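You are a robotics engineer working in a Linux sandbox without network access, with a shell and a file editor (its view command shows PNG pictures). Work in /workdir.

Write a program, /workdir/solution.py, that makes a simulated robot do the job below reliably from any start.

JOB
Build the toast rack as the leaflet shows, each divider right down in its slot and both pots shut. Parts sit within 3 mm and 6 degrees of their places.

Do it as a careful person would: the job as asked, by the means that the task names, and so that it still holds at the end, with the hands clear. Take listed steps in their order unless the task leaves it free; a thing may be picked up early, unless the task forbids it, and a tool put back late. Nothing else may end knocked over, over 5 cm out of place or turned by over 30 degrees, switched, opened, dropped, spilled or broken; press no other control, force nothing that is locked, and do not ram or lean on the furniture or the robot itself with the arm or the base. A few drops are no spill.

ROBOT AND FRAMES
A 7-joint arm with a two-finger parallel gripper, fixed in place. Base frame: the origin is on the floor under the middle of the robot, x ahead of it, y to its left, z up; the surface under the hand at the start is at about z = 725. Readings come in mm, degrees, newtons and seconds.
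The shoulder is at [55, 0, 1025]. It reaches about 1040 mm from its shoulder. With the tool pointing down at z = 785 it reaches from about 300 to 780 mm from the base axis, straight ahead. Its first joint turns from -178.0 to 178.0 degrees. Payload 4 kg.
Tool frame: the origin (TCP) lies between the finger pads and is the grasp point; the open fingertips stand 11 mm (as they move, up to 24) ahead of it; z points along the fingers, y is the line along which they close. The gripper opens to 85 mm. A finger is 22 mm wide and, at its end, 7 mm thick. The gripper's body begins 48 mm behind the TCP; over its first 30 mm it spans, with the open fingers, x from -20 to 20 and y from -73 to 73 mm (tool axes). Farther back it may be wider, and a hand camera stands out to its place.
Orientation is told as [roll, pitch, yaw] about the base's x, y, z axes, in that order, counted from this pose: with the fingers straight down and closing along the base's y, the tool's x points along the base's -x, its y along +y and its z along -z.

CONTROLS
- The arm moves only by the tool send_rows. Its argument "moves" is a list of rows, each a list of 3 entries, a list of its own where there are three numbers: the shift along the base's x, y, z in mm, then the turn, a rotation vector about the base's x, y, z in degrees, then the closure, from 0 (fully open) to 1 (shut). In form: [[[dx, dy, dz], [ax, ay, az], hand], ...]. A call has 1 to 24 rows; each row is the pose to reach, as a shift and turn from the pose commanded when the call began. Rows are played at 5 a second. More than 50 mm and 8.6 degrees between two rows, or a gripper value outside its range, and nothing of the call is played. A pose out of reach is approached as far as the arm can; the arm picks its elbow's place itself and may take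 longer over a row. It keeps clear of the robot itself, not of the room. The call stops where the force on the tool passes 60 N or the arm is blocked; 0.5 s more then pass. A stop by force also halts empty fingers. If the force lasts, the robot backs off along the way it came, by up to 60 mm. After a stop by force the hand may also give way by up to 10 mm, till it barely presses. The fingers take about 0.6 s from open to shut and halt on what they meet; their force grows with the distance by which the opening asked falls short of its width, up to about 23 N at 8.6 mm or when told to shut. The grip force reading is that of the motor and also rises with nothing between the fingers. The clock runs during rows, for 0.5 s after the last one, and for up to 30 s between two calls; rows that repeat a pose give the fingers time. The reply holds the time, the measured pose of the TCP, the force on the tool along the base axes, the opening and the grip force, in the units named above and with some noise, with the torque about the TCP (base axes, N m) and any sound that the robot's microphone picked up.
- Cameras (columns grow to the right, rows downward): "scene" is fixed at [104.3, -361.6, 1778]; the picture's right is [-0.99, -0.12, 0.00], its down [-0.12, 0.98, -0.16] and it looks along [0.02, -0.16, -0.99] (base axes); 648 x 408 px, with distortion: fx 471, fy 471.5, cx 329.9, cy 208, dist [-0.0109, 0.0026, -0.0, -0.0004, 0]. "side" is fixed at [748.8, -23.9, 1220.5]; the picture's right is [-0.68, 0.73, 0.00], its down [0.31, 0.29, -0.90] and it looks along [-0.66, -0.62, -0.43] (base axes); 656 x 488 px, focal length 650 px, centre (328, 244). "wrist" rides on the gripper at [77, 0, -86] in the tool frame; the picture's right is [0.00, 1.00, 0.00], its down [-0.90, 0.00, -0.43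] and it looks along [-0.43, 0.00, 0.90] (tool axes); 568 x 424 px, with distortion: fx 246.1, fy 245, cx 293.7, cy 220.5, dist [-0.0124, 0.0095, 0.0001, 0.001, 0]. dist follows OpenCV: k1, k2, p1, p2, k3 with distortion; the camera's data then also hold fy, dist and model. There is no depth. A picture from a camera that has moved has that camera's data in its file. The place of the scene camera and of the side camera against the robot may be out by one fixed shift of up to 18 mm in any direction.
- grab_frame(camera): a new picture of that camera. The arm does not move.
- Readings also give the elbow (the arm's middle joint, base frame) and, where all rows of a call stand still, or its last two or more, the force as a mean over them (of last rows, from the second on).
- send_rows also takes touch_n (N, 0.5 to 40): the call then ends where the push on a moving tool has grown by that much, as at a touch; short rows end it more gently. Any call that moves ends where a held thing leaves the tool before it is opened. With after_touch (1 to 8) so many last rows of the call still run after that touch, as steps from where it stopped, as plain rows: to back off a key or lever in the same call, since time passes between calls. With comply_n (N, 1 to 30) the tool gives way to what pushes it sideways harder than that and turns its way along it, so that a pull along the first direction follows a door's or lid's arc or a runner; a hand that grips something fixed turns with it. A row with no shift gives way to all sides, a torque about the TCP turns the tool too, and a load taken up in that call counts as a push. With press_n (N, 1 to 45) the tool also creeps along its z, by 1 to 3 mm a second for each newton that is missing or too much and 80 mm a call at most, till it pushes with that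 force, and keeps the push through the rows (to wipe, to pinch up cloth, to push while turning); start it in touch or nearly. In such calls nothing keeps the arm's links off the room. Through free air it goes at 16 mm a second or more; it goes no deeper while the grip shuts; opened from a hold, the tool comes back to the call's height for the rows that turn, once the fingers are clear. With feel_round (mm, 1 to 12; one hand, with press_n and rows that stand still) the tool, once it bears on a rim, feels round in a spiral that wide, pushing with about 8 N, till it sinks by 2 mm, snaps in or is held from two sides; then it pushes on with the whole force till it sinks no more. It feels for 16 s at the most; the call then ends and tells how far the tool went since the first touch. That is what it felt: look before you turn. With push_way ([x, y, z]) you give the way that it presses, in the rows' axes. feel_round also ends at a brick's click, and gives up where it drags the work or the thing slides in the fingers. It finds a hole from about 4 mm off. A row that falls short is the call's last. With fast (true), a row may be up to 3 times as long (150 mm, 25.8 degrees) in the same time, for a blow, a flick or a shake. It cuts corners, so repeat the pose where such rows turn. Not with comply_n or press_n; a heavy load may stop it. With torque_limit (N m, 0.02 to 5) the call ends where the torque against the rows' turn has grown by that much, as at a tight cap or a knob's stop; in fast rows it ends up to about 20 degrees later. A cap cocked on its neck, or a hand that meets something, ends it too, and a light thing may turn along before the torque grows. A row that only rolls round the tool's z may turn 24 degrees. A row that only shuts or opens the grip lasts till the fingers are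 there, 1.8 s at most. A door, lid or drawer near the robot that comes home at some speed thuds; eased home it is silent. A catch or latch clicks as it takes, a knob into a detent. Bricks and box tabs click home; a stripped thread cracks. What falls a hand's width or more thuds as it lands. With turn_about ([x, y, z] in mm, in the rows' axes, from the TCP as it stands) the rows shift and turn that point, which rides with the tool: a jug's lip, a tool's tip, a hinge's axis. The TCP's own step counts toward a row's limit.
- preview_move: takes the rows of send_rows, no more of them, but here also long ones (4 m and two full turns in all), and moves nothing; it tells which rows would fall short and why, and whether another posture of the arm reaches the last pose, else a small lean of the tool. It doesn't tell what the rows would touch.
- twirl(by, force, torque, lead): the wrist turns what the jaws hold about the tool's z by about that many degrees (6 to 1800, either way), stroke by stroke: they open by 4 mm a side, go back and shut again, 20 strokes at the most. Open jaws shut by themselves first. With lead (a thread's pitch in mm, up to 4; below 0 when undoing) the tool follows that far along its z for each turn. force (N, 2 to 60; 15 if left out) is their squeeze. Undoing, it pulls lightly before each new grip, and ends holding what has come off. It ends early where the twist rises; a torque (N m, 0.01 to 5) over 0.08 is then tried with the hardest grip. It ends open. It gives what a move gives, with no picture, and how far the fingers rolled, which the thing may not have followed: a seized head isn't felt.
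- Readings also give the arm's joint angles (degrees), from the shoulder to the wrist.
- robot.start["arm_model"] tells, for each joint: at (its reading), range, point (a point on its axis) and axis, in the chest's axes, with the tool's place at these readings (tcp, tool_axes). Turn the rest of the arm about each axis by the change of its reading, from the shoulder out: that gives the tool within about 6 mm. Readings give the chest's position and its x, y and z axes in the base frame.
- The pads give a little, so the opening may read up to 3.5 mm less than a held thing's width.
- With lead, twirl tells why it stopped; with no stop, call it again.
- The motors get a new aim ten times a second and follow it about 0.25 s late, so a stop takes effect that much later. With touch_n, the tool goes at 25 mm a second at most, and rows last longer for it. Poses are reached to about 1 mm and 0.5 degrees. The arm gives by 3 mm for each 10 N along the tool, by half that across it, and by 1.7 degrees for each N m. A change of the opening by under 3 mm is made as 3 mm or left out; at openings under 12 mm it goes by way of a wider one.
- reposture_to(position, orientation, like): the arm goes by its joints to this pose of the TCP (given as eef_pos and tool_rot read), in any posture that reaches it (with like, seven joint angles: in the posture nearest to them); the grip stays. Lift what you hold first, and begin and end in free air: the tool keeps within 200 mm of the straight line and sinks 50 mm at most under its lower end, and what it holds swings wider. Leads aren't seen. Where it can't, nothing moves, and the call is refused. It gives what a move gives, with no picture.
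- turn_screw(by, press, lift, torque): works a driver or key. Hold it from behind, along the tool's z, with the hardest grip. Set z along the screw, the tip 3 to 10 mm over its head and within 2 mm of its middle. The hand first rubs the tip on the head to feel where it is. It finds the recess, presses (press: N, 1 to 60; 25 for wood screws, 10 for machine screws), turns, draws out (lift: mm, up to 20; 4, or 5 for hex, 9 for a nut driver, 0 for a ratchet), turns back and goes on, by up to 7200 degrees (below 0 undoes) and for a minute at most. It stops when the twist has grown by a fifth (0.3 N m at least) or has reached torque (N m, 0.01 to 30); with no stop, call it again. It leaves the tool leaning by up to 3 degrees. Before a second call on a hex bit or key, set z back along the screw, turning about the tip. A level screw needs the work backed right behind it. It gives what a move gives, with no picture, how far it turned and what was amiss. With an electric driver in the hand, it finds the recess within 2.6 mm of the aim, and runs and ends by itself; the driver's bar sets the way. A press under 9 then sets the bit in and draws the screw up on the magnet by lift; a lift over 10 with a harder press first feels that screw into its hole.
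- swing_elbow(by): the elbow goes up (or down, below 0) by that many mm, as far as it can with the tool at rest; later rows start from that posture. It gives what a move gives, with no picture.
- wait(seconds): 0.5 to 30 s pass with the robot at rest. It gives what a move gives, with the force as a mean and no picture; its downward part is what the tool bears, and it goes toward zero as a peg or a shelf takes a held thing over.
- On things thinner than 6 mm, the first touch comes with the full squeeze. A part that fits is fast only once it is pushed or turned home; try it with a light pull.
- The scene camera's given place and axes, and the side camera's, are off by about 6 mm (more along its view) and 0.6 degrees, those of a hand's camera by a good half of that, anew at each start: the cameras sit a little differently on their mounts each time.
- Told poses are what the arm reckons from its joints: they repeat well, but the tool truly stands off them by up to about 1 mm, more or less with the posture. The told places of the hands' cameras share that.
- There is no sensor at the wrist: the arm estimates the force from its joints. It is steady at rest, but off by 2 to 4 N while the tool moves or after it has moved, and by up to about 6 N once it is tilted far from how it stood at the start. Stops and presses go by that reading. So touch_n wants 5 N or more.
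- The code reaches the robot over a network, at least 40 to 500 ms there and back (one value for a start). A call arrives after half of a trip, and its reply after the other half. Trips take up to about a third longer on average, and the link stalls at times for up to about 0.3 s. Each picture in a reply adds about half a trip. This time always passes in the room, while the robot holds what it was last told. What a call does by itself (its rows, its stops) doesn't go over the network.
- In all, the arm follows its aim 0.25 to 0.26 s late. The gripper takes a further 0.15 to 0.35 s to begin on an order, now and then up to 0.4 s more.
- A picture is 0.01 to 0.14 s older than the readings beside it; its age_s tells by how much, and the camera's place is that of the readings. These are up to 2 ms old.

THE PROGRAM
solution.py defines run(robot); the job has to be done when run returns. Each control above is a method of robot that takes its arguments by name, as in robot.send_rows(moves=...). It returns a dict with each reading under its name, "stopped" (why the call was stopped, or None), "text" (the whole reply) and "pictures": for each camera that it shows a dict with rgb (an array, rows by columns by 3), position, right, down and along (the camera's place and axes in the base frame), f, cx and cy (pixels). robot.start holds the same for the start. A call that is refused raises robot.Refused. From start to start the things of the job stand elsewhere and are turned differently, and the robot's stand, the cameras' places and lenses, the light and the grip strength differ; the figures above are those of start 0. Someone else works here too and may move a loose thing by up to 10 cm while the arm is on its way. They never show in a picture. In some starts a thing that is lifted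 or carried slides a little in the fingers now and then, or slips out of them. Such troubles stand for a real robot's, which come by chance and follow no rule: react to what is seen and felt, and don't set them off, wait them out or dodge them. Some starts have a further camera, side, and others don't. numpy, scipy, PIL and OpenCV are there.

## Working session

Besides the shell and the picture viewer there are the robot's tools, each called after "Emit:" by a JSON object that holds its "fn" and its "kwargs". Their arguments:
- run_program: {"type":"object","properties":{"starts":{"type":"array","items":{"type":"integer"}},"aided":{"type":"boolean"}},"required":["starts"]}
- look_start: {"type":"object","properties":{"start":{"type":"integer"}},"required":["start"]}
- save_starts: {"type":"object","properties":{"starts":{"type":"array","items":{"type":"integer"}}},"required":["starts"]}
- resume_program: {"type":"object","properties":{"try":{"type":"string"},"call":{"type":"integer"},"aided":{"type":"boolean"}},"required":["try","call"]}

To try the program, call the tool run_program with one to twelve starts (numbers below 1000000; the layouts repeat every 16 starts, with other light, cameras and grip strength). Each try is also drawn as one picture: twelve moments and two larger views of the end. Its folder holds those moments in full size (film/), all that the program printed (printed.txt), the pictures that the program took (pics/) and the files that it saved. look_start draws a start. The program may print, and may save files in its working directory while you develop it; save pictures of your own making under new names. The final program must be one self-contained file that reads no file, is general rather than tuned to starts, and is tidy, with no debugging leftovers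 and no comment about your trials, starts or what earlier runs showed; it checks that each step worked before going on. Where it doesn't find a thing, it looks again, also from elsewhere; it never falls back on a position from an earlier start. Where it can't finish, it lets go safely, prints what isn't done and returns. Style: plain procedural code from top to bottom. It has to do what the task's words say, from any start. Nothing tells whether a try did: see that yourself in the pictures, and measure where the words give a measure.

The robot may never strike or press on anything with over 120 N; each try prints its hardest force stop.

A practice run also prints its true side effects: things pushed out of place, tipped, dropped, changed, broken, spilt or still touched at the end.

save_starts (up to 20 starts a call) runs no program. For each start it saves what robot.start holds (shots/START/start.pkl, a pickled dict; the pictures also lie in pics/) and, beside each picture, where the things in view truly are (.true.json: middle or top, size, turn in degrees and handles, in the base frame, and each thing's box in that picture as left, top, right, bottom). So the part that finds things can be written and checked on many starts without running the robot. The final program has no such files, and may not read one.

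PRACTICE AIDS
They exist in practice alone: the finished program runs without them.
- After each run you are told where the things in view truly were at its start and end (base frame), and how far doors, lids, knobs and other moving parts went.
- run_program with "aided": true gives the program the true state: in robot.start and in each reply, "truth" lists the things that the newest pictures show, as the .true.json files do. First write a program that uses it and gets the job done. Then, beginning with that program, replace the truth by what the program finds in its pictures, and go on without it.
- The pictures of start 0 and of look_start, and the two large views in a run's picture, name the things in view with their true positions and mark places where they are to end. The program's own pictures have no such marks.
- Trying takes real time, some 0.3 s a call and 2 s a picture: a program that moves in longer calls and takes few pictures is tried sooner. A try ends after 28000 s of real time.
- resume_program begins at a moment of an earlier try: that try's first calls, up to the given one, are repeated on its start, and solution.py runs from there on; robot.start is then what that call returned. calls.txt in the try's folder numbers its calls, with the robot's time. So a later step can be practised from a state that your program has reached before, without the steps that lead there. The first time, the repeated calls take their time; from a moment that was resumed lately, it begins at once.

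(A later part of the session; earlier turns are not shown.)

```bash
cd /workdir/dev; cat src/10_shapes.py src/15_state.py src/20_vision.py
```

```text
"""Build the toast rack, guided by the wrist camera.

Every thing is found by fitting its shape to the edges in the pictures. Each part is picked,
measured again in the fingers, lowered into its place under a touch guard and then checked.
A part that has slipped, fallen or been moved is searched for and, if need be, set down and
taken anew. Lengths are mm, angles degrees, poses 4 x 4 matrices in the robot's base frame.
"""
import functools

import cv2
import numpy as np
from numpy.linalg import inv, norm
from scipy import ndimage
from scipy.spatial.transform import Rotation


# ---------------------------------------------------------------- poses

def shift(x, y, z):
    pose = np.eye(4)
    pose[:3, 3] = x, y, z
    return pose


def turn(x, y, z):
    pose = np.eye(4)
    pose[:3, :3] = cv2.Rodrigues(np.radians(np.array([x, y, z], float)))[0]
    return pose


def apply(pose, points):
    return points @ pose[:3, :3].T + pose[:3, 3]


def raised(pose, height):
    return shift(0, 0, height) @ pose


def unit(vectors):
    return vectors / np.maximum(norm(vectors, axis=-1, keepdims=True), 1e-9)


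def dot(a, b):
    return (a * b).sum(-1)


def angle(a, b):
    return np.degrees(np.arccos(np.clip(dot(unit(a), unit(b)), -1, 1)))


def turn_between(start, end):
    """The rotation vector, in base axes, that takes one pose's axes to the other's."""
    return Rotation.from_matrix(end[:3, :3] @ start[:3, :3].T).as_rotvec(degrees=True)


def swing(a, b):
    """The shortest turn from direction a to direction b, as a rotation vector."""
    return unit(np.cross(a, b)) * angle(a, b)


UP = np.array([0.0, 0.0, 1.0])
FINGERS_DOWN = turn(0, 180, 0)


# ---------------------------------------------------------------- shapes

def prism(outline, bottom, top):
    """Rings of corners of an outline in x and y, drawn out along z."""
    outline = np.array(outline, float)
    middle = np.tile(outline.mean(0), (len(outline), 1))
    return np.array([np.c_[ring, np.full(len(ring), z)] for ring, z in
                     ((middle, bottom), (outline, bottom), (outline, top), (middle, top))])


def block(x0, x1, y0, y1, z0, z1):
    return prism([(x0, y0), (x1, y0), (x1, y1), (x0, y1)], z0, z1)


def lathe(profile, sides=32):
    """Rings of corners of a profile of (radius, z), spun round z."""
    a = np.arange(sides) * 2 * np.pi / sides
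    return np.array([np.c_[r * np.cos(a), r * np.sin(a), np.full(sides, z)] for r, z in profile])


def triangles_of(rings):
    a, d = rings[:-1], rings[1:]
    b, c = np.roll(a, -1, 1), np.roll(d, -1, 1)
    faces = np.concatenate([np.stack([a, b, c], 2), np.stack([a, c, d], 2)]).reshape(-1, 3, 3)
    return faces[norm(np.cross(faces[:, 1] - faces[:, 0], faces[:, 2] - faces[:, 0]), axis=1) > 1e-6]


def edges_of(rings, step):
    """Samples along the edges: place, direction and the normals of the two faces that meet."""
    a, d = rings[:-1], rings[1:]
    b, c = np.roll(a, -1, 1), np.roll(d, -1, 1)
    normals = unit(np.cross(c - a, d - b))
    round_rings = np.stack([d[:-1], c[:-1], normals[:-1], normals[1:]], 2).reshape(-1, 4, 3)
    across_rings = np.stack([a, d, np.roll(normals, 1, 1), normals], 2).reshape(-1, 4, 3)
    samples = []
    for start, end, one, other in np.concatenate([round_rings, across_rings]):
        length = norm(end - start)
        if length > 0.5 and one @ other < 0.999:
            count = max(1, round(length / step))
            samples += [(start + (end - start) * (k + 0.5) / count, (end - start) / length, one, other)
                        for k in range(count)]
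    return np.array(samples)


def shape(bodies, step, holes=()):
    """Triangles, edge samples and scattered skin points of some bodies, with the rims of holes."""
    faces = np.concatenate([triangles_of(rings) for rings in bodies])
    edges = np.concatenate([edges_of(rings, step) for rings in bodies])
    rims = np.concatenate([edges[:0]] + [edges_of(rings[::-1], step) for rings in holes])
    rims = rims[rims[:, 2, 2] < -0.9]
    rims[:, 2] = UP
    spans = np.cross(faces[:, 1] - faces[:, 0], faces[:, 2] - faces[:, 0])
    areas = norm(spans, axis=1) / 2
    dice = np.random.default_rng(0)
    picks = dice.choice(len(faces), int(areas.sum() / 2), p=areas / areas.sum())
    skin = (faces[picks] * dice.dirichlet([1, 1, 1], len(picks))[:, :, None]).sum(1)
    corners = faces.reshape(-1, 3)
    middle = (corners.min(0) + corners.max(0)) / 2
    return dict(faces=faces, edges=np.concatenate([edges, rims]),
                is_hole=np.arange(len(edges) + len(rims)) >= len(edges),
                skin=skin, normals=unit(spans)[picks],
                middle=middle, radius=norm(corners - middle, axis=1).max())


def slot_hole(x, y, top):
    return block(x - 3.4, x + 3.4, y - 22.3, y + 22.3, top - SLOT_DEPTH, top - 1.2)


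def divider_shape(height, ring=False, bevel=0.8):
    """A slice of toast standing on its tenon, x across its faces and y along its width."""
    half = [(26, SLOT_DEPTH), (26, height - 21.5), (28.3, height - 17.7), (29, height - 13.5), (28.2, height - 9),
            (26.2, height - 5), (22.8, height - 2.5), (12, height - 0.8)]
    outline = np.array(half + [(0, height)] + [(-y, z) for y, z in half[::-1]])
    middle = np.array([0, (height + SLOT_DEPTH) / 2])
    face = outline - bevel * (outline - middle) / [27, height - middle[1]]
    bodies = [np.concatenate([prism(face, -3, 3)[:2], prism(outline, bevel - 3, 3 - bevel)[1:3], prism(face, -3, 3)[2:]]),
              block(-22, 22, 0, SLOT_DEPTH + bevel, -2.9, 2.9)]
    if ring:
        tube = [(17 + 3 * np.cos(a), 3 * np.sin(a)) for a in np.radians(range(0, 361, 30))]
        bodies.append(lathe(tube, 24) + [0, height + 16.5, 0])
    return shape([rings[..., [2, 0, 1]] for rings in bodies], 3)


def board_shape(slots):
    arc = np.radians([0, 30, 60, 90])
    quarter = np.c_[94 + 16 * np.cos(arc), 134 + 16 * np.sin(arc)]
    half = np.concatenate([quarter, quarter[::-1] * [-1, 1]])
    bodies = [prism(np.concatenate([half, -half]), 0, 8), block(-95, 95, 30, 110, 8, HOLDER_TOP)]
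    return shape(bodies, 8, [slot_hole(x, HOLDER_ROW, HOLDER_TOP) for x in slots])


SLOT_DEPTH, WELL_DEPTH, PLUG_DEPTH = 11.5, 9.0, 6.5
BASE_TOP, SLOT_ROW, WELL_ROW = 20.0, 36.5, -42.2
HOLDER_TOP, HOLDER_ROW = 23.0, 70.0
POT_HEIGHT = 36.0
TABLE = 725.0
HOLDER_SLOTS = {'pink': (-72, -24, 24, 72), 'purple': (-48, 0, 48)}

BASE = shape([block(-95, 95, -77.5, 77.5, 0, BASE_TOP)], 5,
             [slot_hole(x, SLOT_ROW, BASE_TOP) for x in range(-75, 76, 25)]
             + [lathe([(0, 11), (24, 11), (24, 18.8), (0, 18.8)]) + [x, WELL_ROW, 0] for x in (-45, 45)])
POT = shape([lathe([(0, 0), (22.7, 0), (22.7, POT_HEIGHT), (20, POT_HEIGHT), (20, 3), (0, 3)])], 4)
LID = shape([lathe([(0, 0), (19.5, 0), (19.5, PLUG_DEPTH), (23.5, PLUG_DEPTH), (23.5, 7.8),
                    (7.9, 13), (7.9, 22), (5, 24.8), (0, 24.8)])], 4)


# ---------------------------------------------------------------- the hand and its grasps

SHOULDER = np.array([55.0, 0.0, 1025.0])
FULL_OPENING = 85.3
CAMERA = np.array([77.0, 0.0, -86.0])
UPPER_ARM, FOREARM, WRIST_TO_TCP = 421.0, 314.0, 309.5
WRIST_BOXES = [(-38, 38, -43, 43, -150, -76), (38, 100, -15, 15, -118, -78), (-68, -35, -15, 15, -120, -80),
               (-47, 88, -47, 47, -172, -146), (-47, 47, -47, 47, -360, -140)]


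def fingertip(opening):
    """How far the fingertips stand ahead of the TCP."""
    return np.sqrt(56.7 ** 2 - (opening / 2 - 5.5) ** 2) - 32


def gripper_boxes(opening):
    """Pads, links, knuckles and palm in the tool frame, as x, y and z ranges."""
    y, tip = opening / 2, fingertip(opening)
    finger = [(-11, 11, y, y + 7.5, tip - 38, tip), (-13.5, 13.5, y + 3, y + 16, tip - 45, tip - 18),
              (-19.5, 19.5, y - 4, y + 33, -90, tip - 40), (-8, 8, y, 64, -90, tip - 55)]
    other = [(x0, x1, -y1, -y0, z0, z1) for x0, x1, y0, y1, z0, z1 in finger]
    return finger + other + [(-20, 20, -y, y, -90, -49)]


@functools.lru_cache
def hand_points(opening):
    """Points over the surface of hand and wrist, and the room that each needs below it."""
    points, room = [], []
    for box, need in zip(gripper_boxes(opening) + WRIST_BOXES, (0, 2, 3, 3) * 2 + (3,) + (8,) * 5):
        low, high = np.array(box[::2]), np.array(box[1::2])
        grid = np.array(np.meshgrid(*[np.linspace(a, b, int((b - a) / (5 + need / 2)) + 2)
                                      for a, b in zip(low, high)])).reshape(3, -1).T
        points.append(grid[((grid == low) | (grid == high)).any(1)])
        room.append(np.full(len(points[-1]), need))
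    return np.concatenate(points), np.concatenate(room)


def pinch(frame, lean, depth, width, cost):
    """A grasp at a frame's origin on a part. It closes along the frame's y, leans about that
    line, and its lowest corner reaches some depth below the origin."""
    slide = 11 * np.clip(lean / 35, -1, 1)
    sink = depth - (11 - abs(slide)) * abs(np.sin(np.radians(lean)))
    tool = frame @ shift(0, 0, -sink) @ turn(0, lean, 0) @ shift(-slide, 0, fingertip(width)) @ FINGERS_DOWN
    return dict(in_hand=inv(tool), width=width, cost=cost)


def either_way(*angles):
    return sorted({sign * a for a in angles for sign in (1, -1)})


def divider_grasps(height):
    """By the edges at the crown or the flanks, with a pad's corner where it lies flat, or by the faces."""
    crown, flat = shift(0, 0, height - 14), turn(0, 90, 0)
    grasps = [pinch(crown @ turn(0, a, 0), 0, depth, 57.4, cost) for depth, cost in ((18, 0), (12, 0.5))
              for a in either_way(0, 8, 16, 24, 35, 45, 60, 75, 90)]
    grasps += [pinch(shift(0, 0, 22) @ turn(0, a, 0), 0, 10, 52, 1) for a in either_way(90, 110, 130, 155, 180)]
    for frame, way in ((flat, -1), (inv(flat), 1)):
        grasps += [pinch(shift(0, 0, height - 34) @ frame, way * a, 2.2, 52, 1.5) for a in either_way(0, 20)]
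        grasps += [pinch(shift(0, 0, height - 29) @ frame, way * a, 2.2, 52, 1.5) for a in (35, 45, 55)]
        grasps += [pinch(crown @ frame, way * a, 2.2, 57.4, 3) for a in (-20, 0, 20, 35, 45, 55)]
        grasps += [pinch(shift(0, 0, 18) @ frame, way * a, 2.2, 52, 4) for a in either_way(0, 20, 35, 50)]
        if height < 75:
            lengthwise = shift(0, 0, height / 2) @ frame @ turn(0, 0, 90)
            grasps += [pinch(lengthwise, a, 2.2, height, 4) for a in either_way(0, 20, 35, 50)]
    for a in either_way(0, 20, 45, 65, 90, 115, 135, 180):
        rim = 1 / max(abs(np.cos(np.radians(a))) / (height / 2), abs(np.sin(np.radians(a))) / 27)
        grasps.append(pinch(shift(0, 0, height / 2) @ turn(a, 0, 0) @ turn(0, 0, 90) @ shift(0, 0, rim - 12), 0, 9, 6, 4))
    for grasp in grasps:
        sight = unit(apply(inv(grasp['in_hand']), CAMERA))
        grasp['cost'] += 4 * max(0, 1 - abs(sight[0]) / 0.33)   # seen edge-on, a slide would not show
    return grasps


def pot_grasps():
    return ([pinch(shift(0, 0, 28) @ turn(0, a, 0), 0, 15 - abs(a) / 15, 46, 0)
             for a in either_way(0, 10, 20, 30, 45, 60, 90)]
            + [pinch(shift(0, 0, 12) @ turn(0, a, 0), 0, 11, 46, 0.5) for a in either_way(120, 135, 150, 180)])


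def lid_grasps():
    """By the knob, or across the rim where the lid lies upside down."""
    return ([pinch(shift(0, 0, 18), a, 4.6, 16, 0) for a in either_way(0, 10, 20, 30, 45)]
            + [pinch(shift(0, 0, 7) @ turn(0, a, 0), 0, 7, 47, 2) for a in either_way(*range(60, 181, 15))])


# ---------------------------------------------------------------- the job

FURNITURE = ['base', 'pink board', 'purple board']
DIVIDERS = [('handle', 'brass', 89.5, 0),
            ('left tall divider', 'walnut', 86.5, -25), ('right tall divider', 'walnut', 86.5, 25),
            ('left medium divider', 'cherry', 71.5, -50), ('right medium divider', 'cherry', 71.5, 50),
            ('left low divider', 'maple', 56.5, -75), ('right low divider', 'maple', 56.5, 75)]
POTS = [('yellow', -45), ('red', 45)]
PARTS = [name for name, *_ in DIVIDERS] + [f'{colour} {kind}' for kind in ('pot', 'lid') for colour, _ in POTS]

arm = {}        # the robot, the tool's pose, the opening, the closure asked and the part held
rig = {}        # the camera's mount and colour cast, the table's height and what clutters it
things = {}     # name: shape, colour, pose (None while it is not known) and how to handle it


def station(support, seat, depth, topple=np.eye(4)):
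    """A place to put a part: its pose on a support, how deep it sinks in, and how it then topples."""
    return dict(support=support, seat=seat, depth=depth, topple=topple)


def place_of(stop):
    return things[stop['support']]['pose'] @ stop['seat']


def holder_stations():
    return [station(f'{colour} board', shift(x, HOLDER_ROW, HOLDER_TOP - SLOT_DEPTH), SLOT_DEPTH)
            for colour, slots in HOLDER_SLOTS.items() for x in slots]


def seat_of(part, pose, distance=2.2, degrees=4.5):
    """The station, its own or a holder's slot, in which a part at some pose sits."""
    for stop in [part['goal']] + ([] if part['round'] else holder_stations()):
        if things[stop['support']]['pose'] is not None and alike(part, pose, place_of(stop), distance, degrees):
            return stop
    return None


def set_out_things():
    """The things of the job, with each part's place as the leaflet shows it. A part's rests are
    pairs of tilts about its y: how it may be let go on a flat spot, and how it then lies."""
    def add(name, colour, form, **more):
        things[name] = dict(name=name, colour=colour, shape=form, pose=None, done=False, pushes=[], missed_at=None, **more)

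    things.clear()
    add('base', 'marble', BASE, top=BASE_TOP)
    for colour, slots in HOLDER_SLOTS.items():
        add(f'{colour} board', colour, board_shape(slots), top=8)
    for name, colour, height, x in DIVIDERS:
        add(name, colour, divider_shape(height, ring=name == 'handle'), round=False, sheen=0.55,
            grasps=divider_grasps(height), rests=[(90, 90), (55, 90), (125, 90)],
            goal=station('base', shift(x, SLOT_ROW, BASE_TOP - SLOT_DEPTH), SLOT_DEPTH))
    for colour, x in POTS:
        add(f'{colour} pot', colour, POT, round=True, grasps=pot_grasps(), rests=[(0, 0), (25, 0), (90, 90)],
            goal=station('base', shift(x, WELL_ROW, BASE_TOP - WELL_DEPTH), WELL_DEPTH))
        add(f'{colour} lid', colour, LID, round=True, grasps=lid_grasps(), rests=[(0, 0), (45, 0), (65, 0)],
            goal=station(f'{colour} pot', shift(0, 0, POT_HEIGHT - PLUG_DEPTH), PLUG_DEPTH))
# ---------------------------------------------------------------- pictures

# Hue and saturation range in the plane of ln(R/G) and ln(G/B), and the range of ln(brightness)
# against the picture's general level.
COLOURS = {
    'marble': (0, 0.0, 0.02, -0.9, 2.0), 'mat': (-100, 0.0, 0.1, -1.2, -0.4),
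    'pink': (6, 0.17, 0.33, -2.0, 1.0), 'purple': (-72, 0.18, 0.32, -2.0, 1.0),
    'brass': (66, 0.55, 1.6, -1.5, 1.0), 'walnut': (30, 0.24, 0.46, -1.8, -0.5),
    'cherry': (33, 0.56, 1.0, -1.4, 0.4), 'maple': (52, 0.28, 0.46, -0.9, 1.0),
    'yellow': (79, 0.55, 1.5, -1.2, 1.0), 'red': (6, 0.55, 1.5, -1.7, 0.6),
    'table': (56, 0.28, 0.46, -0.9, 0.6),
}
TRUE_TINTS = {'marble': (0, 0), 'pink': (0.2, 0.02), 'purple': (0.075, -0.22)}


def make_view(picture, tool, opening):
    rgb = cv2.GaussianBlur(picture['rgb'].astype(np.float32), (0, 0), 0.6)
    logs = np.log(rgb + 6)
    light = np.log(rgb.mean(2) + 6)
    gripper = np.concatenate([triangles_of(block(*box)) for box in gripper_boxes(opening) + WRIST_BOXES[:1]])
    return dict(picture=picture, rgb=rgb, tint=logs[..., :2] - logs[..., 1:], tool=tool,
                light=light - np.percentile(light[:len(light) * 3 // 5], 70),
                gripper=apply(tool, gripper), likeness={})


def likeness(view, colour):
    """For each pixel, from 0 to 1, how well it suits a colour, and suits it better than the others."""
    if not view['likeness']:
        a, b = (np.moveaxis(view['tint'], 2, 0) - rig['cast'][:, None, None]).astype(np.float32)
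        misfits = {}
        for name, (hue, pale, rich, dark, bright) in COLOURS.items():
            cos, sin = np.float32([np.cos(np.radians(hue)), np.sin(np.radians(hue))])
            along, across = a * cos + b * sin, b * cos - a * sin
            misfits[name] = ((across / (0.045 + 0.11 * np.clip(along, 0, rich))) ** 2
                             + ((along - np.clip(along, pale, rich)) / (0.045 + 0.15 * pale)) ** 2
                             + ((view['light'] - np.clip(view['light'], dark, bright)) / 0.2) ** 2)
        least = np.min(list(misfits.values()), 0)
        view['likeness'] = {name: np.exp(0.4 * least - 0.8 * misfit) for name, misfit in misfits.items()}
    return view['likeness'][colour]


def eye_of(view):
    return (view['tool'] @ rig['mount'])[:3, 3]


def project(view, points):
    """Pixel places of points; those behind the camera land far outside the picture."""
    picture = view['picture']
    x, y, z = np.moveaxis(apply(inv(view['tool'] @ rig['mount']), points), -1, 0)
    z = np.maximum(z, 0.4 * np.hypot(x, y) + 1e-6)
    x, y = x / z, y / z
    k1, k2, p1, p2, k3 = picture.get('dist', np.zeros(5))
    r = x * x + y * y
    radial = 1 + np.clip(r * (k1 + r * (k2 + r * k3)), -0.2, 0.2)
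    u = x * radial + 2 * p1 * x * y + p2 * (r + 2 * x * x)
    v = y * radial + 2 * p2 * x * y + p1 * (r + 2 * y * y)
    return np.stack([picture['f'] * u + picture['cx'], picture.get('fy', picture['f']) * v + picture['cy']], -1)


def in_picture(view, pixels, border=4):
    rows, columns = view['light'].shape
    return ((pixels > border) & (pixels < [columns - 1 - border, rows - 1 - border])).all(-1)


def sample(image, pixels, outside=0.0):
    """The image's values at a two-dimensional array of pixel places."""
    return cv2.remap(image, pixels.astype(np.float32), None, cv2.INTER_LINEAR, borderValue=outside)


def hidden(points, eye, faces):
    """Which points have one of the triangles between them and the eye."""
    a, b, c = np.moveaxis(faces - eye, 1, 0)
    walls = np.stack([np.cross(b, a), np.cross(c, b), np.cross(a, c)])
    volume = dot(a, walls[1])
    front = volume > 0
    shares = walls[:, front] @ (points - eye).T
    return ((shares > 0).all(0) & (shares.sum(0) > volume[front, None])).any(0)


def middle_of(thing, pose):
    return apply(pose, thing['shape']['middle'])


def pose_in(view, thing):
    """Where a thing is in a view; one that is held rides with the tool."""
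    return view['tool'] @ thing['in_hand'] if thing is arm['held'] else thing['pose']


def blockers(view, thing, pose):
    """The triangles of the gripper and of the known things that may hide a thing."""
    eye, faces = eye_of(view), [view['gripper']]
    ray = middle_of(thing, pose) - eye
    for other in things.values():
        if other is not thing and pose_in(view, other) is not None:
            other_ray = middle_of(other, pose_in(view, other)) - eye
            spread = thing['shape']['radius'] / norm(ray) + other['shape']['radius'] / norm(other_ray)
            if np.radians(angle(ray, other_ray)) < 1.1 * spread:
                faces.append(apply(pose_in(view, other), other['shape']['faces']))
    return np.concatenate(faces)


# ---------------------------------------------------------------- fitting shapes to edges

def visible_edges(view, thing, pose, screen):
    """The thing's edge samples in sight: their places, the way each moves outward in the picture (in
    pixels per mm), their pixels and outward normals there, their foreshortened lengths, how much of
    their colour a glancing view may wash out, and which lie on the outline."""
    form, eye = thing['shape'], eye_of(view)
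    points = apply(pose, form['edges'][:, 0])
    along, one, other = np.moveaxis(form['edges'][:, 1:] @ pose[:3, :3].T, 1, 0)
    rays = unit(points - eye)
    one_faces, other_faces = -dot(rays, one), -dot(rays, other)
    outline = ((one_faces > 0) != (other_faces > 0)) | form['is_hole']
    crease = (np.minimum(one_faces, other_faces) > 0.15) & (dot(one, other) < 0.8)
    if thing['name'] in FURNITURE:  # its sides may be lost in shade, so every rim of a well-seen face counts
        outline = (np.maximum(one_faces, other_faces) > 0.3) & (dot(one, other) < 0.8) | form['is_hole']
    pixels, outward = project(view, points), np.cross(rays, along)
    lengths = norm(outward, axis=1)
    keep = (outline | crease) & in_picture(view, pixels) & (lengths > 0.1)
    outward = unit(outward * dot(outward, np.where(form['is_hole'][:, None], other, one + other))[:, None])
    probes = points + np.where(form['is_hole'][:, None], 1.5 * one, 0.5 * (one + other))
    keep[keep] = ~hidden(probes[keep], eye, np.concatenate([screen, apply(pose, form['faces'])]))
    points, along, outward, pixels = points[keep], along[keep], outward[keep], pixels[keep]
    normals = unit(project(view, points + 0.1 * along) - pixels)[:, ::-1] * [1, -1]
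    gain = dot(project(view, points + 0.1 * outward) - pixels, normals)[:, None] / 0.1
    sheen = np.clip(1 - np.maximum(one_faces, other_faces) / 0.5, 0.1, thing.get('sheen', 0.1))
    return points, outward * abs(gain), pixels, normals * np.sign(gain), lengths[keep], sheen[keep], outline[keep]


def match_edges(view, thing, pose, screen, reach):
    """Look along each edge sample's normal, up to reach pixels, for the edge in the picture."""
    points, pulls, pixels, normals, lengths, sheen, outline = visible_edges(view, thing, pose, screen)
    if not len(points):
        return points, pulls, lengths, lengths, lengths, outline
    steps = np.arange(-reach - 2, reach + 2.1, 0.5)
    line = pixels[:, None] + normals[:, None] * steps[:, None]
    beside = normals[:, None, ::-1] * [1, -1]
    colours = sum(sample(view['rgb'], line + k * beside) for k in (-1, 0, 1)) / 3
    suits = sample(likeness(view, thing['colour']), line)
    contrast = norm(colours[:, 5:-3] - colours[:, 3:-5], axis=2) / (colours[:, 4:-4].mean(2) + 25)
    sharp = norm(colours[:, 2:] - colours[:, :-2], axis=2)
    before, here, after = sharp[:, 2:-4], sharp[:, 3:-3], sharp[:, 4:-2]
    inside, outside = np.maximum(suits[:, :-8], suits[:, 1:-7]), suits[:, 8:]
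    merit = (here >= np.maximum(before, after)) * contrast / (contrast + 0.12) * np.where(
        outline[:, None], (sheen[:, None] + (1 - sheen[:, None]) * inside) * (1 - 0.5 * outside), 0.1 + 0.6 * np.sqrt(inside * outside))
    steps = steps[4:-4]
    best = (np.arange(len(points)), np.argmax(merit * np.exp(-(steps / (reach + 1)) ** 2), axis=1))
    bend = np.maximum(2 * here - before - after, 1e-6)[best]
    offsets = steps[best[1]] + np.clip((after - before)[best] / bend / 4, -0.25, 0.25)
    return points, pulls, offsets, merit[best], lengths, outline


def edge_equations(view, thing, pose, screen, reach):
    """Weighted rows that tie a small shift and turn of the thing to the offsets of its edges."""
    points, pulls, offsets, merit, lengths, outline = match_edges(view, thing, pose, screen, reach)
    weights = np.sqrt(merit * lengths * (outline | (reach <= 4)) / (1 + (offsets / (0.4 * reach)) ** 2))
    return points, pulls * weights[:, None], offsets * weights


def motion_rows(points, pulls, frame):
    """How the offsets change with a shift and a turn of the points, in a frame's axes."""
    return np.c_[pulls @ frame[:3, :3], np.radians(np.cross(points - frame[:3, 3], pulls)) @ frame[:3, :3]]


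def fit(thing, pose, views, slack, frame=None, reaches=(8, 6, 4, 3, 2, 1.5)):
    """Move a pose onto the edges in the views. Slack is how far it may be out, as three shifts
    and three turns in the frame's axes (by default the thing's own, about its middle)."""
    frame = pose @ shift(*thing['shape']['middle']) if frame is None else frame
    screens = [blockers(view, thing, pose) for view in views]
    start, change, stiffness = inv(frame) @ pose, np.zeros(6), 1 / np.array(slack, float) ** 2
    for reach in reaches:
        points, pulls, offsets = map(np.concatenate, zip(*[
            edge_equations(view, thing, pose, screen, reach) for view, screen in zip(views, screens)]))
        rows = motion_rows(points, pulls, frame @ shift(*change[:3]))
        trust = 2 / reach
        change += np.linalg.solve(trust * rows.T @ rows + np.diag(stiffness),
                                  trust * rows.T @ offsets - stiffness * change)
        pose = frame @ shift(*change[:3]) @ turn(*change[3:]) @ start
    return pose


def support(thing, pose, views):
    """How well the views bear a pose out: the share of its outline that shows as an edge of the
    right colour, and a score over all its edges for choosing between poses."""
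    _, _, offsets, merit, lengths, outline = map(np.concatenate, zip(*[
        match_edges(view, thing, pose, blockers(view, thing, pose), 1.5) for view in views]))
    found = np.minimum(merit / 0.3, 1) * np.exp(-offsets ** 2 / 2)
    share = found @ (lengths * outline) / (lengths @ outline + 3)
    return share, (found - np.where(outline, 0.45, 0.3)) @ lengths


def best_fit(thing, guesses, views, slack, **options):
    """Fit each guess and return the best pose with its share of outline found."""
    poses = [fit(thing, guess, views, slack, **options) for guess in guesses]
    shares, scores = zip(*[support(thing, pose, views) for pose in poses])
    return poses[np.argmax(scores)], shares[np.argmax(scores)]


def calibrate(thing, views):
    """Find the camera's true mount and the table's height from views of a thing that stands flat."""
    stiffness = 1 / np.array([20, 20, 10, 0.02, 0.02, 20, 4, 4, 4, 0.6, 0.6, 0.6]) ** 2
    start, mount, change = thing['pose'], rig['mount'], np.zeros(12)
    for reach in (10, 8, 6, 4, 3, 2, 1.5, 1.5):
        rows, offsets = [], []
        for view in views:
            screen = blockers(view, thing, thing['pose'])
            points, pulls, offset = edge_equations(view, thing, thing['pose'], screen, reach)
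            rows.append(np.c_[motion_rows(points, pulls, thing['pose']),
                              -motion_rows(points, pulls, view['tool'] @ rig['mount'])])
            offsets.append(offset)
        rows, offsets = np.concatenate(rows), np.concatenate(offsets)
        change += np.linalg.solve(rows.T @ rows + np.diag(stiffness), rows.T @ offsets - stiffness * change)
        thing['pose'] = start @ shift(*change[:3]) @ turn(0, 0, change[5])
        rig['mount'] = mount @ shift(*change[6:9]) @ turn(*change[9:])
    rig['table'] = thing['pose'][2, 3]
    log('calibration', change, rig['table'])  #DBG


def balance_colours(thing, views):
    """Take the camera's colour cast from the top of the base or of a board."""
    top = apply(thing['pose'], lattice((0, -20), 50, [thing['top']], 5)[0])
    tints = [sample(view['tint'], project(view, top))[sample(covered(view, []), project(view, top), 1) == 0]
             for view in views]
    rig['cast'] = np.median(np.concatenate(tints), 0) - TRUE_TINTS[thing['colour']]
    for view in views:
        view['likeness'] = {}
```

```bash
cd /workdir/dev; cat src/25_search.py src/27_map.py src/30_motion.py
```

```text
# ---------------------------------------------------------------- searching

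LOOSE = (6, 6, 6, 15, 15, 15)       # slack of a part that may lie any way
FLAT = (8, 8, 0.3, 0.02, 0.02, 5)   # slack of a thing that stands flat on the table
RESTING = (6, 6, 0.5, 0.1, 0.1, 10)  # slack of a part that rests on a flat surface
STILL = (1.5, 1.5, 0.8, 1, 1, 1)    # slack of a part that has been measured before
SEATED = (0.4, 0.4, 0.2, 0.4, 0.5, 0.4)  # slack of a part that sits in a slot, a well or a pot
IN_WELL = (1, 1, 0.2, 0.3, 0.3, 0.1)     # slack of a pot, which has some play in its well
STANDING = (2, 2, 0.4, 0.1, 0.1, 0.7)    # slack of furniture that has been measured before
ROUND_LIES = [(0, 0)] + [(a, 25) for a in (0, 120, 240)] + [(a, b) for a in (0, 90, 180, 270) for b in (90, 140)]
FAINT, SEEN, SURE = 0.3, 0.45, 0.65  # shares of a thing's outline that show in the pictures


def silhouette(view, faces):
    mask = np.zeros(view['light'].shape, np.uint8)
    for corners in project(view, faces):
        cv2.fillConvexPoly(mask, corners.round().astype(np.int32), 1)
    return mask


def covered(view, others):
    """The pixels taken up by the gripper and by some known things."""
    faces = [view['gripper']] + [apply(pose_in(view, other), other['shape']['faces']) for other in others]
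    return cv2.dilate(silhouette(view, np.concatenate(faces)), np.ones((3, 3)))


def off_table(view):
    """The pixels that look past the table's edge."""
    picture, camera = view['picture'], view['tool'] @ rig['mount']
    v, u = np.indices(view['light'].shape)
    rays = np.dstack([u - picture['cx'], v - picture['cy'], np.full(u.shape, picture['f'])]) @ camera[:3, :3].T
    lengths = (rig['table'] - camera[2, 3]) / np.minimum(rays[..., 2:], -1)
    return 1 - height_at(rig['table top'], camera[:3, 3] + lengths * rays)


def lattice(middle, half_size, heights, step):
    """Points on a square grid round a place, at some heights, as an array over z, y and x."""
    ticks = np.arange(-half_size, half_size + 0.1, step)
    z, y, x = np.meshgrid(heights, middle[1] + ticks, middle[0] + ticks, indexing='ij')
    return np.stack([x, y, z], -1).astype(np.float32)


def gather(points, views, images, masks):
    """The mean of the images where they show some points in space, and how many of them do."""
    total, count = 0, 0
    for view, image, mask in zip(views, images, masks):
        pixels = project(view, points.reshape(-1, points.shape[-2], 3))
        shown = 1 - sample(mask, pixels, 1).astype(np.float32)
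        total, count = total + shown * sample(image.astype(np.float32), pixels), count + shown
    return (total / np.maximum(count, 1)).reshape(points.shape[:-1]), count.reshape(points.shape[:-1])


def peaks(values, spacing, count):
    """Indices of the highest local maxima."""
    places = np.argwhere((values == ndimage.maximum_filter(values, spacing)) & (values >= 0.4 * values.max()))
    return [tuple(place) for place in places[np.argsort(-values[tuple(places.T)])[:count]]]


def find_flat(thing, views, span):
    """Find the base or a board, within some span of the middle of the work area: a bright
    rectangle of its colour that lies flat on the table."""
    points = lattice(rig['middle'], span + 200, [rig['table'] + thing['top']], 5)[0]
    images = [likeness(view, thing['colour']) * np.clip(1 + view['light'] / 0.5, 0, 1) for view in views]
    suits = gather(points, views, images, [covered(view, []) for view in views])[0]
    half = thing['shape']['faces'].max((0, 1))[:2]
    window, yaws, scores = lattice((0, 0), 210, [0], 5)[0], np.arange(0, 180, 4), []
    for yaw in yaws:
        beyond = (abs(apply(turn(0, 0, -yaw), window))[..., :2] - half).max(-1)
        inside, band = beyond < 0, (beyond > 0) & (beyond < 20)
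        scores.append(cv2.filter2D(suits, -1, inside / inside.sum() - band / band.sum()))
    within = norm(points[..., :2] - rig['middle'][:2], axis=-1) < span
    guesses = [shift(*points[place][:2], rig['table']) @ turn(0, 0, yaws[np.argmax(scores, 0)[place]] + flip)
               for place in peaks(np.max(scores, 0) * within, 15, 4) for flip in (0, 180)]
    pose, share = best_fit(thing, guesses, views, FLAT, reaches=(12, 10, 8, 6, 4, 3, 2))
    log('flat', thing['name'], pose[:3, 3], share, len(guesses))  #DBG
    return pose if share > FAINT else None


def rough_poses(thing, points, suits):
    """Poses that lay the thing's skin, but not its surroundings, in a volume of its colour."""
    form, dice = thing['shape'], np.random.default_rng(0)
    edges = form['edges'][dice.choice(len(form['edges']), 60)]
    probes = np.concatenate([form['skin'][:30], edges[:30, 0] - 2 * unit(edges[:30, 2] + edges[:30, 3]),
                             edges[:, 0] + 5 * unit(edges[:, 2] + edges[:, 3])]) - form['middle']
    weights = np.r_[np.full(60, 1.0), np.full(60, -0.6)] / 60
    origin, cell = points[0, 0, 0], points[0, 0, 1, 0] - points[0, 0, 0, 0]

    def score(places, turns):
        cells = ((probes @ turns.as_matrix().transpose(0, 2, 1) + places[:, None] - origin) / cell + 0.5).astype(int)
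        z, y, x = np.moveaxis(np.clip(cells[..., ::-1], 0, np.array(suits.shape) - 1), -1, 0)
        return suits[z, y, x] @ weights

    chance = (suits.astype(float) ** 3).ravel() + 1e-9
    places = points.reshape(-1, 3)[dice.choice(chance.size, 5000, p=chance / chance.sum())]
    turns = Rotation.random(5000, random_state=dice)
    best = np.argsort(-score(places, turns))[:40]
    for size in np.geomspace(1, 0.15, 10):
        parents = np.repeat(best, 30)
        steps = dice.normal(size=(len(parents), 6)) * size * (np.arange(len(parents)) % 30 > 0)[:, None]
        places, turns = places[parents] + 6 * steps[:, :3], Rotation.from_rotvec(0.25 * steps[:, 3:]) * turns[parents]
        scores = score(places, turns)
        best = scores.reshape(-1, 30).argmax(1) + 30 * np.arange(40)
    poses = []
    for k in best[np.argsort(-scores[best])]:
        pose = shift(*places[k]) @ turn(*turns[k].as_rotvec(degrees=True)) @ shift(*-form['middle'])
        if not any(alike(thing, pose, other, 8, 20) for other in poses):
            poses.append(pose)
    return poses[:4]


def misplacement(part, pose, other):
    """The distance and the angle between two poses of a part, its symmetry set aside."""
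    tilt = angle(pose[:3, 2], other[:3, 2])
    spin = 0 if part['round'] else 90 - abs(90 - angle(pose[:3, 0], other[:3, 0]))
    return norm(middle_of(part, pose) - middle_of(part, other)), max(tilt, spin)


def alike(part, pose, other, distance, degrees):
    apart, turned = misplacement(part, pose, other)
    return apart < distance and turned < degrees


def evidence(view, part):
    """Where a view shows a part's colour: with its highlights filled in, and without the bare table."""
    suits = likeness(view, part['colour'])
    if part['round']:
        return np.maximum(suits, ndimage.binary_fill_holes(suits > 0.5))
    table = likeness(view, 'table') * (1 - covered(view, known(FURNITURE)))
    level = cv2.blur(table * view['light'], (91, 91)) / (cv2.blur(table, (91, 91)) + 1e-3)
    return suits * (1 - table * np.clip(1.6 - (view['light'] - level) / 0.14, 0, 1))


def known(names):
    return [things[name] for name in names if things[name]['pose'] is not None]


def lying(names):
    return [thing for thing in known(names) if thing is not arm['held']]


def nearest_views(point, views, count):
    """The closest of the views that show a point clear of the fingers."""
    showing = [view for view in views if in_picture(view, project(view, point), 15)
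               and not hidden(point[None], eye_of(view), view['gripper'])[0]]
    return sorted(showing, key=lambda view: norm(eye_of(view) - point))[:count]


def laid_down(part, pose, ground):
    """The nearest pose with a round part standing on, or a divider lying flat on, what is below its middle."""
    middle = middle_of(part, pose)
    axis = pose[:3, 2] if part['round'] else pose[:3, 0] * np.sign(pose[2, 0])
    pose = shift(*middle) @ turn(*swing(axis, UP)) @ shift(*-middle) @ pose
    return raised(pose, height_at(ground, middle) - apply(pose, part['shape']['faces'])[..., 2].min())


def settle(part, guesses, views):
    """The best pose near some guesses, which may have the part the wrong way round, and its share.
    Lying flat and sitting in a station are likelier than other poses; sinking in and floating are absurd."""
    if any(lid['done'] and lid['goal']['support'] == part['name'] for lid in known(PARTS)):
        return best_fit(part, guesses, views, IN_WELL)
    middle = shift(*part['shape']['middle'])
    pose = best_fit(part, guesses, views, LOOSE)[0] @ middle
    if part['round']:
        others = [pose @ turn(180, 0, 0)] + [shift(*pose[:3, 3]) @ turn(0, 0, heading) @ turn(0, tilt, 0)
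                                             for heading, tilt in ROUND_LIES]
    else:
        others = [pose @ turn(spin, 0, 0) for spin in (90, 180, 270)]
    poses = [fit(part, guess @ inv(middle), views, LOOSE) for guess in [pose] + others]
    ground = height_map(known(FURNITURE), rig['table'], 1)
    best = poses[2] if part['round'] else max(poses, key=lambda pose: support(part, pose, views)[1])
    poses.append(fit(part, laid_down(part, best, ground), views, RESTING, shift(*middle_of(part, best))))
    likely = [0.08 * (part['round'] and pose[2, 2] > 0.8) for pose in poses]
    likely[-1] += 0.1
    stop = seat_of(part, poses[0], 15, 25)
    if stop:
        poses.append(fit(part, place_of(stop), views, SEATED, reaches=(4, 3, 2, 1.5)))
        likely.append(0.35)
    shares, scores = np.array([support(part, pose, views) for pose in poses]).T
    skins = [apply(pose, part['shape']['skin']) for pose in poses]
    props = height_map([other for other in lying(things) if other is not part], rig['table'], 5)
    sunk = np.array([-clearance(skin, ground) for skin in skins])
    absurd = (sunk > SLOT_DEPTH + 3) | np.array([clearance(skin, props) > 15 for skin in skins])
    best = np.argmax(scores + abs(scores).max() * (likely - 0.1 * (sunk > 4) - absurd))
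    return levelled(poses[best]) if part['round'] else poses[best], shares[best] * (1 - absurd[best])


def levelled(pose):
    """The same pose of a round part, spun so that its y lies level."""
    return pose @ turn(0, 0, np.degrees(np.arctan2(pose[2, 1], pose[2, 0])))


def in_slots(part, views):
    """Try a divider in each free slot of the holders and in its own. Returns pose and share."""
    finds = []
    for pose in [place_of(stop) for stop in holder_stations() + [part['goal']]]:
        close = nearest_views(middle_of(part, pose), views, 4)
        if close and not any(norm(other['pose'][:3, 3] - pose[:3, 3]) < 10 for other in lying(PARTS) if other is not part):
            finds.append((pose, support(part, fit(part, pose, close, STILL, reaches=(5, 4, 3, 2, 1.5)), close)[0]))
    return max(finds, key=lambda find: find[1], default=(None, 0))


def anywhere(part, views):
    """Search the work area for a part, however it lies. Returns poses and shares, the likeliest first."""
    others = [other for other in known(PARTS) if other is not part]
    masks = [covered(view, others) | off_table(view) for view in views]
    images = [np.log(evidence(view, part) + 0.05) for view in views]
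    ground = height_map(known(FURNITURE), np.where(rig['clutter'] > 0, np.inf, rig['table']), 1)
    astray = cv2.distanceTransform(1 - work_area(), cv2.DIST_L2, 3) * MAP_CELL

    def volume(points):
        suits, count = gather(points, views, images, masks)
        return np.exp(suits) * np.minimum(count / 2, 1) ** 2 * (points[..., 2] > height_at(ground, points) - 2)

    points = lattice(rig['middle'], 520, rig['table'] + np.arange(3, 80, 7), 7)
    chance = ndimage.gaussian_filter(volume(points), 1.3, mode='constant') / (1 + height_at(astray, points) / 100)
    finds = []
    for place in peaks(chance, 9, 4):
        close = nearest_views(points[place], views, 5)
        if len(close) > 1:
            near = lattice(points[place], part['shape']['radius'] + 35, rig['table'] + np.arange(-4, 140, 2), 2)
            finds.append(settle(part, rough_poses(part, near, volume(near)), close))
            log('   search', part['name'], points[place], middle_of(part, finds[-1][0]), finds[-1][0][:3, 2], finds[-1][1])  #DBG
    return sorted(finds, key=lambda find: min(height_at(astray, middle_of(part, find[0])) / 250, 0.25) - find[1])
# ---------------------------------------------------------------- what stands in the way

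MAP_CELL, MAP_SIZE = 2.0, 1100


def map_cells(points):
    cells = np.clip(points[..., :2] / MAP_CELL + MAP_SIZE / 2, 0, MAP_SIZE - 1).astype(int)
    return cells[..., 1], cells[..., 0]


def height_at(heights, points):
    return heights[map_cells(points)]


def clearance(points, heights, room=0):
    """How far some points could sink before one of them is nearer than its room to what is below."""
    return (points[:, 2] - room - height_at(heights, points)).min()


def height_map(some_things, floor, spread=3):
    """The height of the highest surface over each cell, widened over some cells."""
    heights = np.array(np.broadcast_to(floor, (MAP_SIZE, MAP_SIZE)), np.float32)
    for thing in some_things:
        points = apply(thing['pose'], np.concatenate([thing['shape']['skin'], thing['shape']['edges'][:, 0]]))
        np.maximum.at(heights, map_cells(points), points[:, 2].astype(np.float32))
    return cv2.dilate(cv2.morphologyEx(heights, cv2.MORPH_CLOSE, np.ones((3, 3))), np.ones((spread, spread)))


def obstacles(spread, but=None):
    """The height map of all that lies on the table, but for one thing."""
    return height_map([thing for thing in lying(things) if thing is not but], rig['table'] + rig['clutter'], spread)


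def work_area():
    """The cells under and between the base and the boards."""
    rims = np.concatenate([apply(thing['pose'], thing['shape']['edges'][:, 0]) for thing in known(FURNITURE)])
    hull = cv2.convexHull(np.column_stack(map_cells(rims)[::-1]).astype(np.int32))
    return cv2.fillConvexPoly(np.zeros((MAP_SIZE, MAP_SIZE), np.uint8), hull, 1)


def map_table(views):
    """The cells that aren't dark floor, and the height to allow on the table for whatever is neither wood
    nor mat. Such things are taken to be as high as a beaker, and large ones to rise like the leaning leaflet."""
    cell = 3 * MAP_CELL
    points = lattice((0, 0), MAP_CELL * MAP_SIZE / 2, [rig['table']], cell)[0]
    masks = [covered(view, known(things)) for view in views]
    wood, count = gather(points, views, [likeness(view, 'table') for view in views], masks)
    mat = gather(points, views, [likeness(view, 'mat') for view in views], masks)[0]
    bright = gather(points, views, [view['rgb'].mean(2) for view in views], masks)[0]
    ours = height_at(height_map(known(things), work_area(), 15), points) > 0
    patches = ndimage.label(ndimage.binary_opening(wood > 0.5, iterations=2) | ours)[0]
    top = np.isin(patches, patches[ours]) & (patches > 0) & ~ours
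    extent = cv2.fillConvexPoly(np.zeros(top.shape, np.uint8), cv2.convexHull(np.argwhere(top)[:, ::-1]), 1) > 0
    bright /= np.median(bright[top])
    floor = ndimage.binary_opening(~ours & (bright < np.where(extent, 0.45, 0.8)), iterations=5)
    blots, number = ndimage.label(ndimage.binary_opening(extent & ~ours & (count > 0) & (wood + mat < 0.4), iterations=2))
    taken = (blots > 0) & (ndimage.mean(bright, blots, range(number + 1)) > 0.45)[blots]
    taken = ndimage.binary_closing(taken, iterations=4) & ~ours
    depth = ndimage.distance_transform_edt(taken | ~extent) * cell
    heights = (taken * np.clip(1.75 * depth, 95, 280)).astype(np.float32)
    return [cv2.resize(chart, (MAP_SIZE, MAP_SIZE), interpolation=cv2.INTER_NEAREST)
            for chart in ((~floor).astype(np.uint8), heights)]
# ---------------------------------------------------------------- moving

def bearing_of(point):
    return np.degrees(np.arctan2(point[1] - SHOULDER[1], point[0] - SHOULDER[0]))


def attitude(pose):
    """The tool's lean about x and y, and its twist from the arm's bearing. The last joint is
    near the middle of its range at a twist of 180."""
    lean = swing(UP, -pose[:3, 2])
    plumb = turn(*-lean) @ pose @ FINGERS_DOWN
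    twist = np.degrees(np.arctan2(plumb[1, 0], plumb[0, 0])) - bearing_of(pose[:3, 3])
    return np.array([lean[0], lean[1], twist % 360])


def posed(point, lean_x, lean_y, twist):
    return shift(*point) @ turn(lean_x, lean_y, 0) @ turn(0, 0, twist + bearing_of(point)) @ FINGERS_DOWN


def wrist_of(pose):
    return pose[:3, 3] - WRIST_TO_TCP * pose[:3, 2] - SHOULDER


def in_reach(pose):
    """Whether the arm, with its elbow up, gets its wrist there and can bend it that far."""
    wrist = wrist_of(pose)
    span = norm(wrist)
    if span > 718 or np.hypot(*wrist[:2]) < 230:
        return False
    along = (span ** 2 + UPPER_ARM ** 2 - FOREARM ** 2) / (2 * span ** 2) * wrist
    elbow = along + np.sqrt(UPPER_ARM ** 2 - along @ along) * unit(UP - wrist[2] * wrist / span ** 2)
    return (wrist - elbow) @ pose[:3, 2] > FOREARM * np.cos(np.radians(110))


def take_reading(reply):
    axes = np.eye(4)
    axes[:3, :3] = Rotation.from_euler('xyz', reply['tool_rot'], degrees=True).as_matrix()
    arm.update(pose=shift(*reply['eef_pos']) @ axes @ FINGERS_DOWN, opening=reply['opening'])
    return reply


def rows_to(poses):
    """Rows for the arm; turns go on beyond half a circle rather than jump to the other side."""
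    rows, last = [], np.zeros(3)
    for pose in poses:
        short = turn_between(arm['pose'], pose)
        last = min(short, short - 360 * unit(short), key=lambda way: norm(way - last))
        rows.append([(pose[:3, 3] - arm['pose'][:3, 3]).tolist(), last.tolist(), arm['closure']])
    return rows


def follow(poses, step=35, **options):
    """Go through the poses on straight lines. False if the arm was stopped or fell short."""
    rows = [arm['pose']]
    for pose in poses:
        start = rows[-1]
        way, twist = pose[:3, 3] - start[:3, 3], turn_between(start, pose)
        count = int(max(norm(way) / step, norm(twist) / 7.5)) + 1
        for share in np.arange(1, count + 1) / count:
            rows.append(turn(*twist * share) @ start)
            rows[-1][:3, 3] = start[:3, 3] + way * share
    for first in range(1, len(rows), 23):
        some = rows[first:first + 23]
        reply = take_reading(arm['robot'].send_rows(moves=rows_to(some + some[-1:]), **options))
        missed = norm(arm['pose'][:3, 3] - some[-1][:3, 3]) > 5 or norm(turn_between(arm['pose'], some[-1])) > 3
        if reply['stopped'] or missed:
            log('   halt', reply['t'], str(reply['stopped'])[:60], np.array(reply['eef_pos']) - some[-1][:3, 3], reply['contact_force'], reply['joint angles'] if not reply['stopped'] else '')  #DBG
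            return False
    return True


def feel_to(pose, step=4):
    """Go to a pose slowly. False if a touch ended the move."""
    return follow([pose], step, touch_n=7)


def set_opening(opening):
    arm['closure'] = float(np.clip(1 - opening / FULL_OPENING, 0, 1))
    take_reading(arm['robot'].send_rows(moves=rows_to([arm['pose']] * 3)))


def route(start, end):
    """Poses that go straight up from the start, across above all that is in the way, and down to the end."""
    points = [hand_points(FULL_OPENING)[0], hand_points(round(arm['opening']))[0]]
    if arm['held']:
        points.append(apply(arm['held']['in_hand'], arm['held']['shape']['edges'][:, 0]))
    points, heights = np.concatenate(points), np.maximum(obstacles(21), rig['table'] + POT_HEIGHT + 8)
    first, last = (np.r_[pose[:3, 3], attitude(pose)] for pose in (start, end))
    count = int(max(norm((last - first)[:3]) / 25, norm((last - first)[3:]) / 6.5)) + 2
    poses = [posed(between[:3], *between[3:]) for between in np.linspace(first, last, count)]
    levels = np.array([pose[2, 3] + max(0, -clearance(apply(pose, points), heights, 15)) for pose in poses])
    levels = ndimage.maximum_filter1d(levels, 3)
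    levels = np.minimum(np.maximum.accumulate(levels), np.maximum.accumulate(levels[::-1])[::-1])
    for pose, level in zip(poses, levels):
        pose[2, 3] = level
        wrist = wrist_of(pose)
        pose[:2, 3] -= wrist[:2] * max(0, 1 - np.sqrt(max(722 ** 2 - wrist[2] ** 2, 1)) / np.hypot(*wrist[:2]))
    return poses[:1] + poses + poses[-1:] + [end]


def passable(end):
    """Ask the arm whether it can follow the route to a pose."""
    way = route(arm['pose'], end)
    way = [way[round(k)] for k in np.linspace(0, len(way) - 3, min(len(way) // 2, 20))] + [end]
    try:
        reply = arm['robot'].preview_move(moves=rows_to(way))
    except arm['robot'].Refused:
        return False
    if 'every row is in reach' not in reply['text']: log('   preview', attitude(arm['pose']), attitude(end), reply['text'][:200].replace('\n', ' '))  #DBG
    return 'every row is in reach' in reply['text']


def travel(end):
    """Take the hand to a pose over everything in the way; the last way down is under the touch guard."""
    poses = route(arm['pose'], end)
    if poses[-2][2, 3] - end[2, 3] < 5:
        return follow(poses)
    return follow(poses[:-1]) and follow([end], 20, touch_n=10)


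def unwind():
    """Lift the hand and bring the arm back to its plain posture over the work area."""
    high = raised(arm['pose'], max(0, SHOULDER[2] - 30 - arm['pose'][2, 3]))
    follow([raised(arm['pose'], min(60, high[2, 3] - arm['pose'][2, 3])), route(high, high)[0]])
    bearing = bearing_of(rig['middle'])
    home = posed(SHOULDER + apply(turn(0, 0, bearing), np.array([450, 0, 0])), 0, 0, 180)
    orientation = Rotation.from_matrix((home @ FINGERS_DOWN)[:3, :3]).as_euler('xyz', degrees=True)
    try:
        take_reading(arm['robot'].reposture_to(position=home[:3, 3].tolist(), orientation=orientation.tolist(),
                                               like=[float(bearing), 20, 0, 90, 0, 70, 0]))
    except arm['robot'].Refused:
        travel(home)
    log('   unwound', arm['pose'][:3, 3])  #DBG
```

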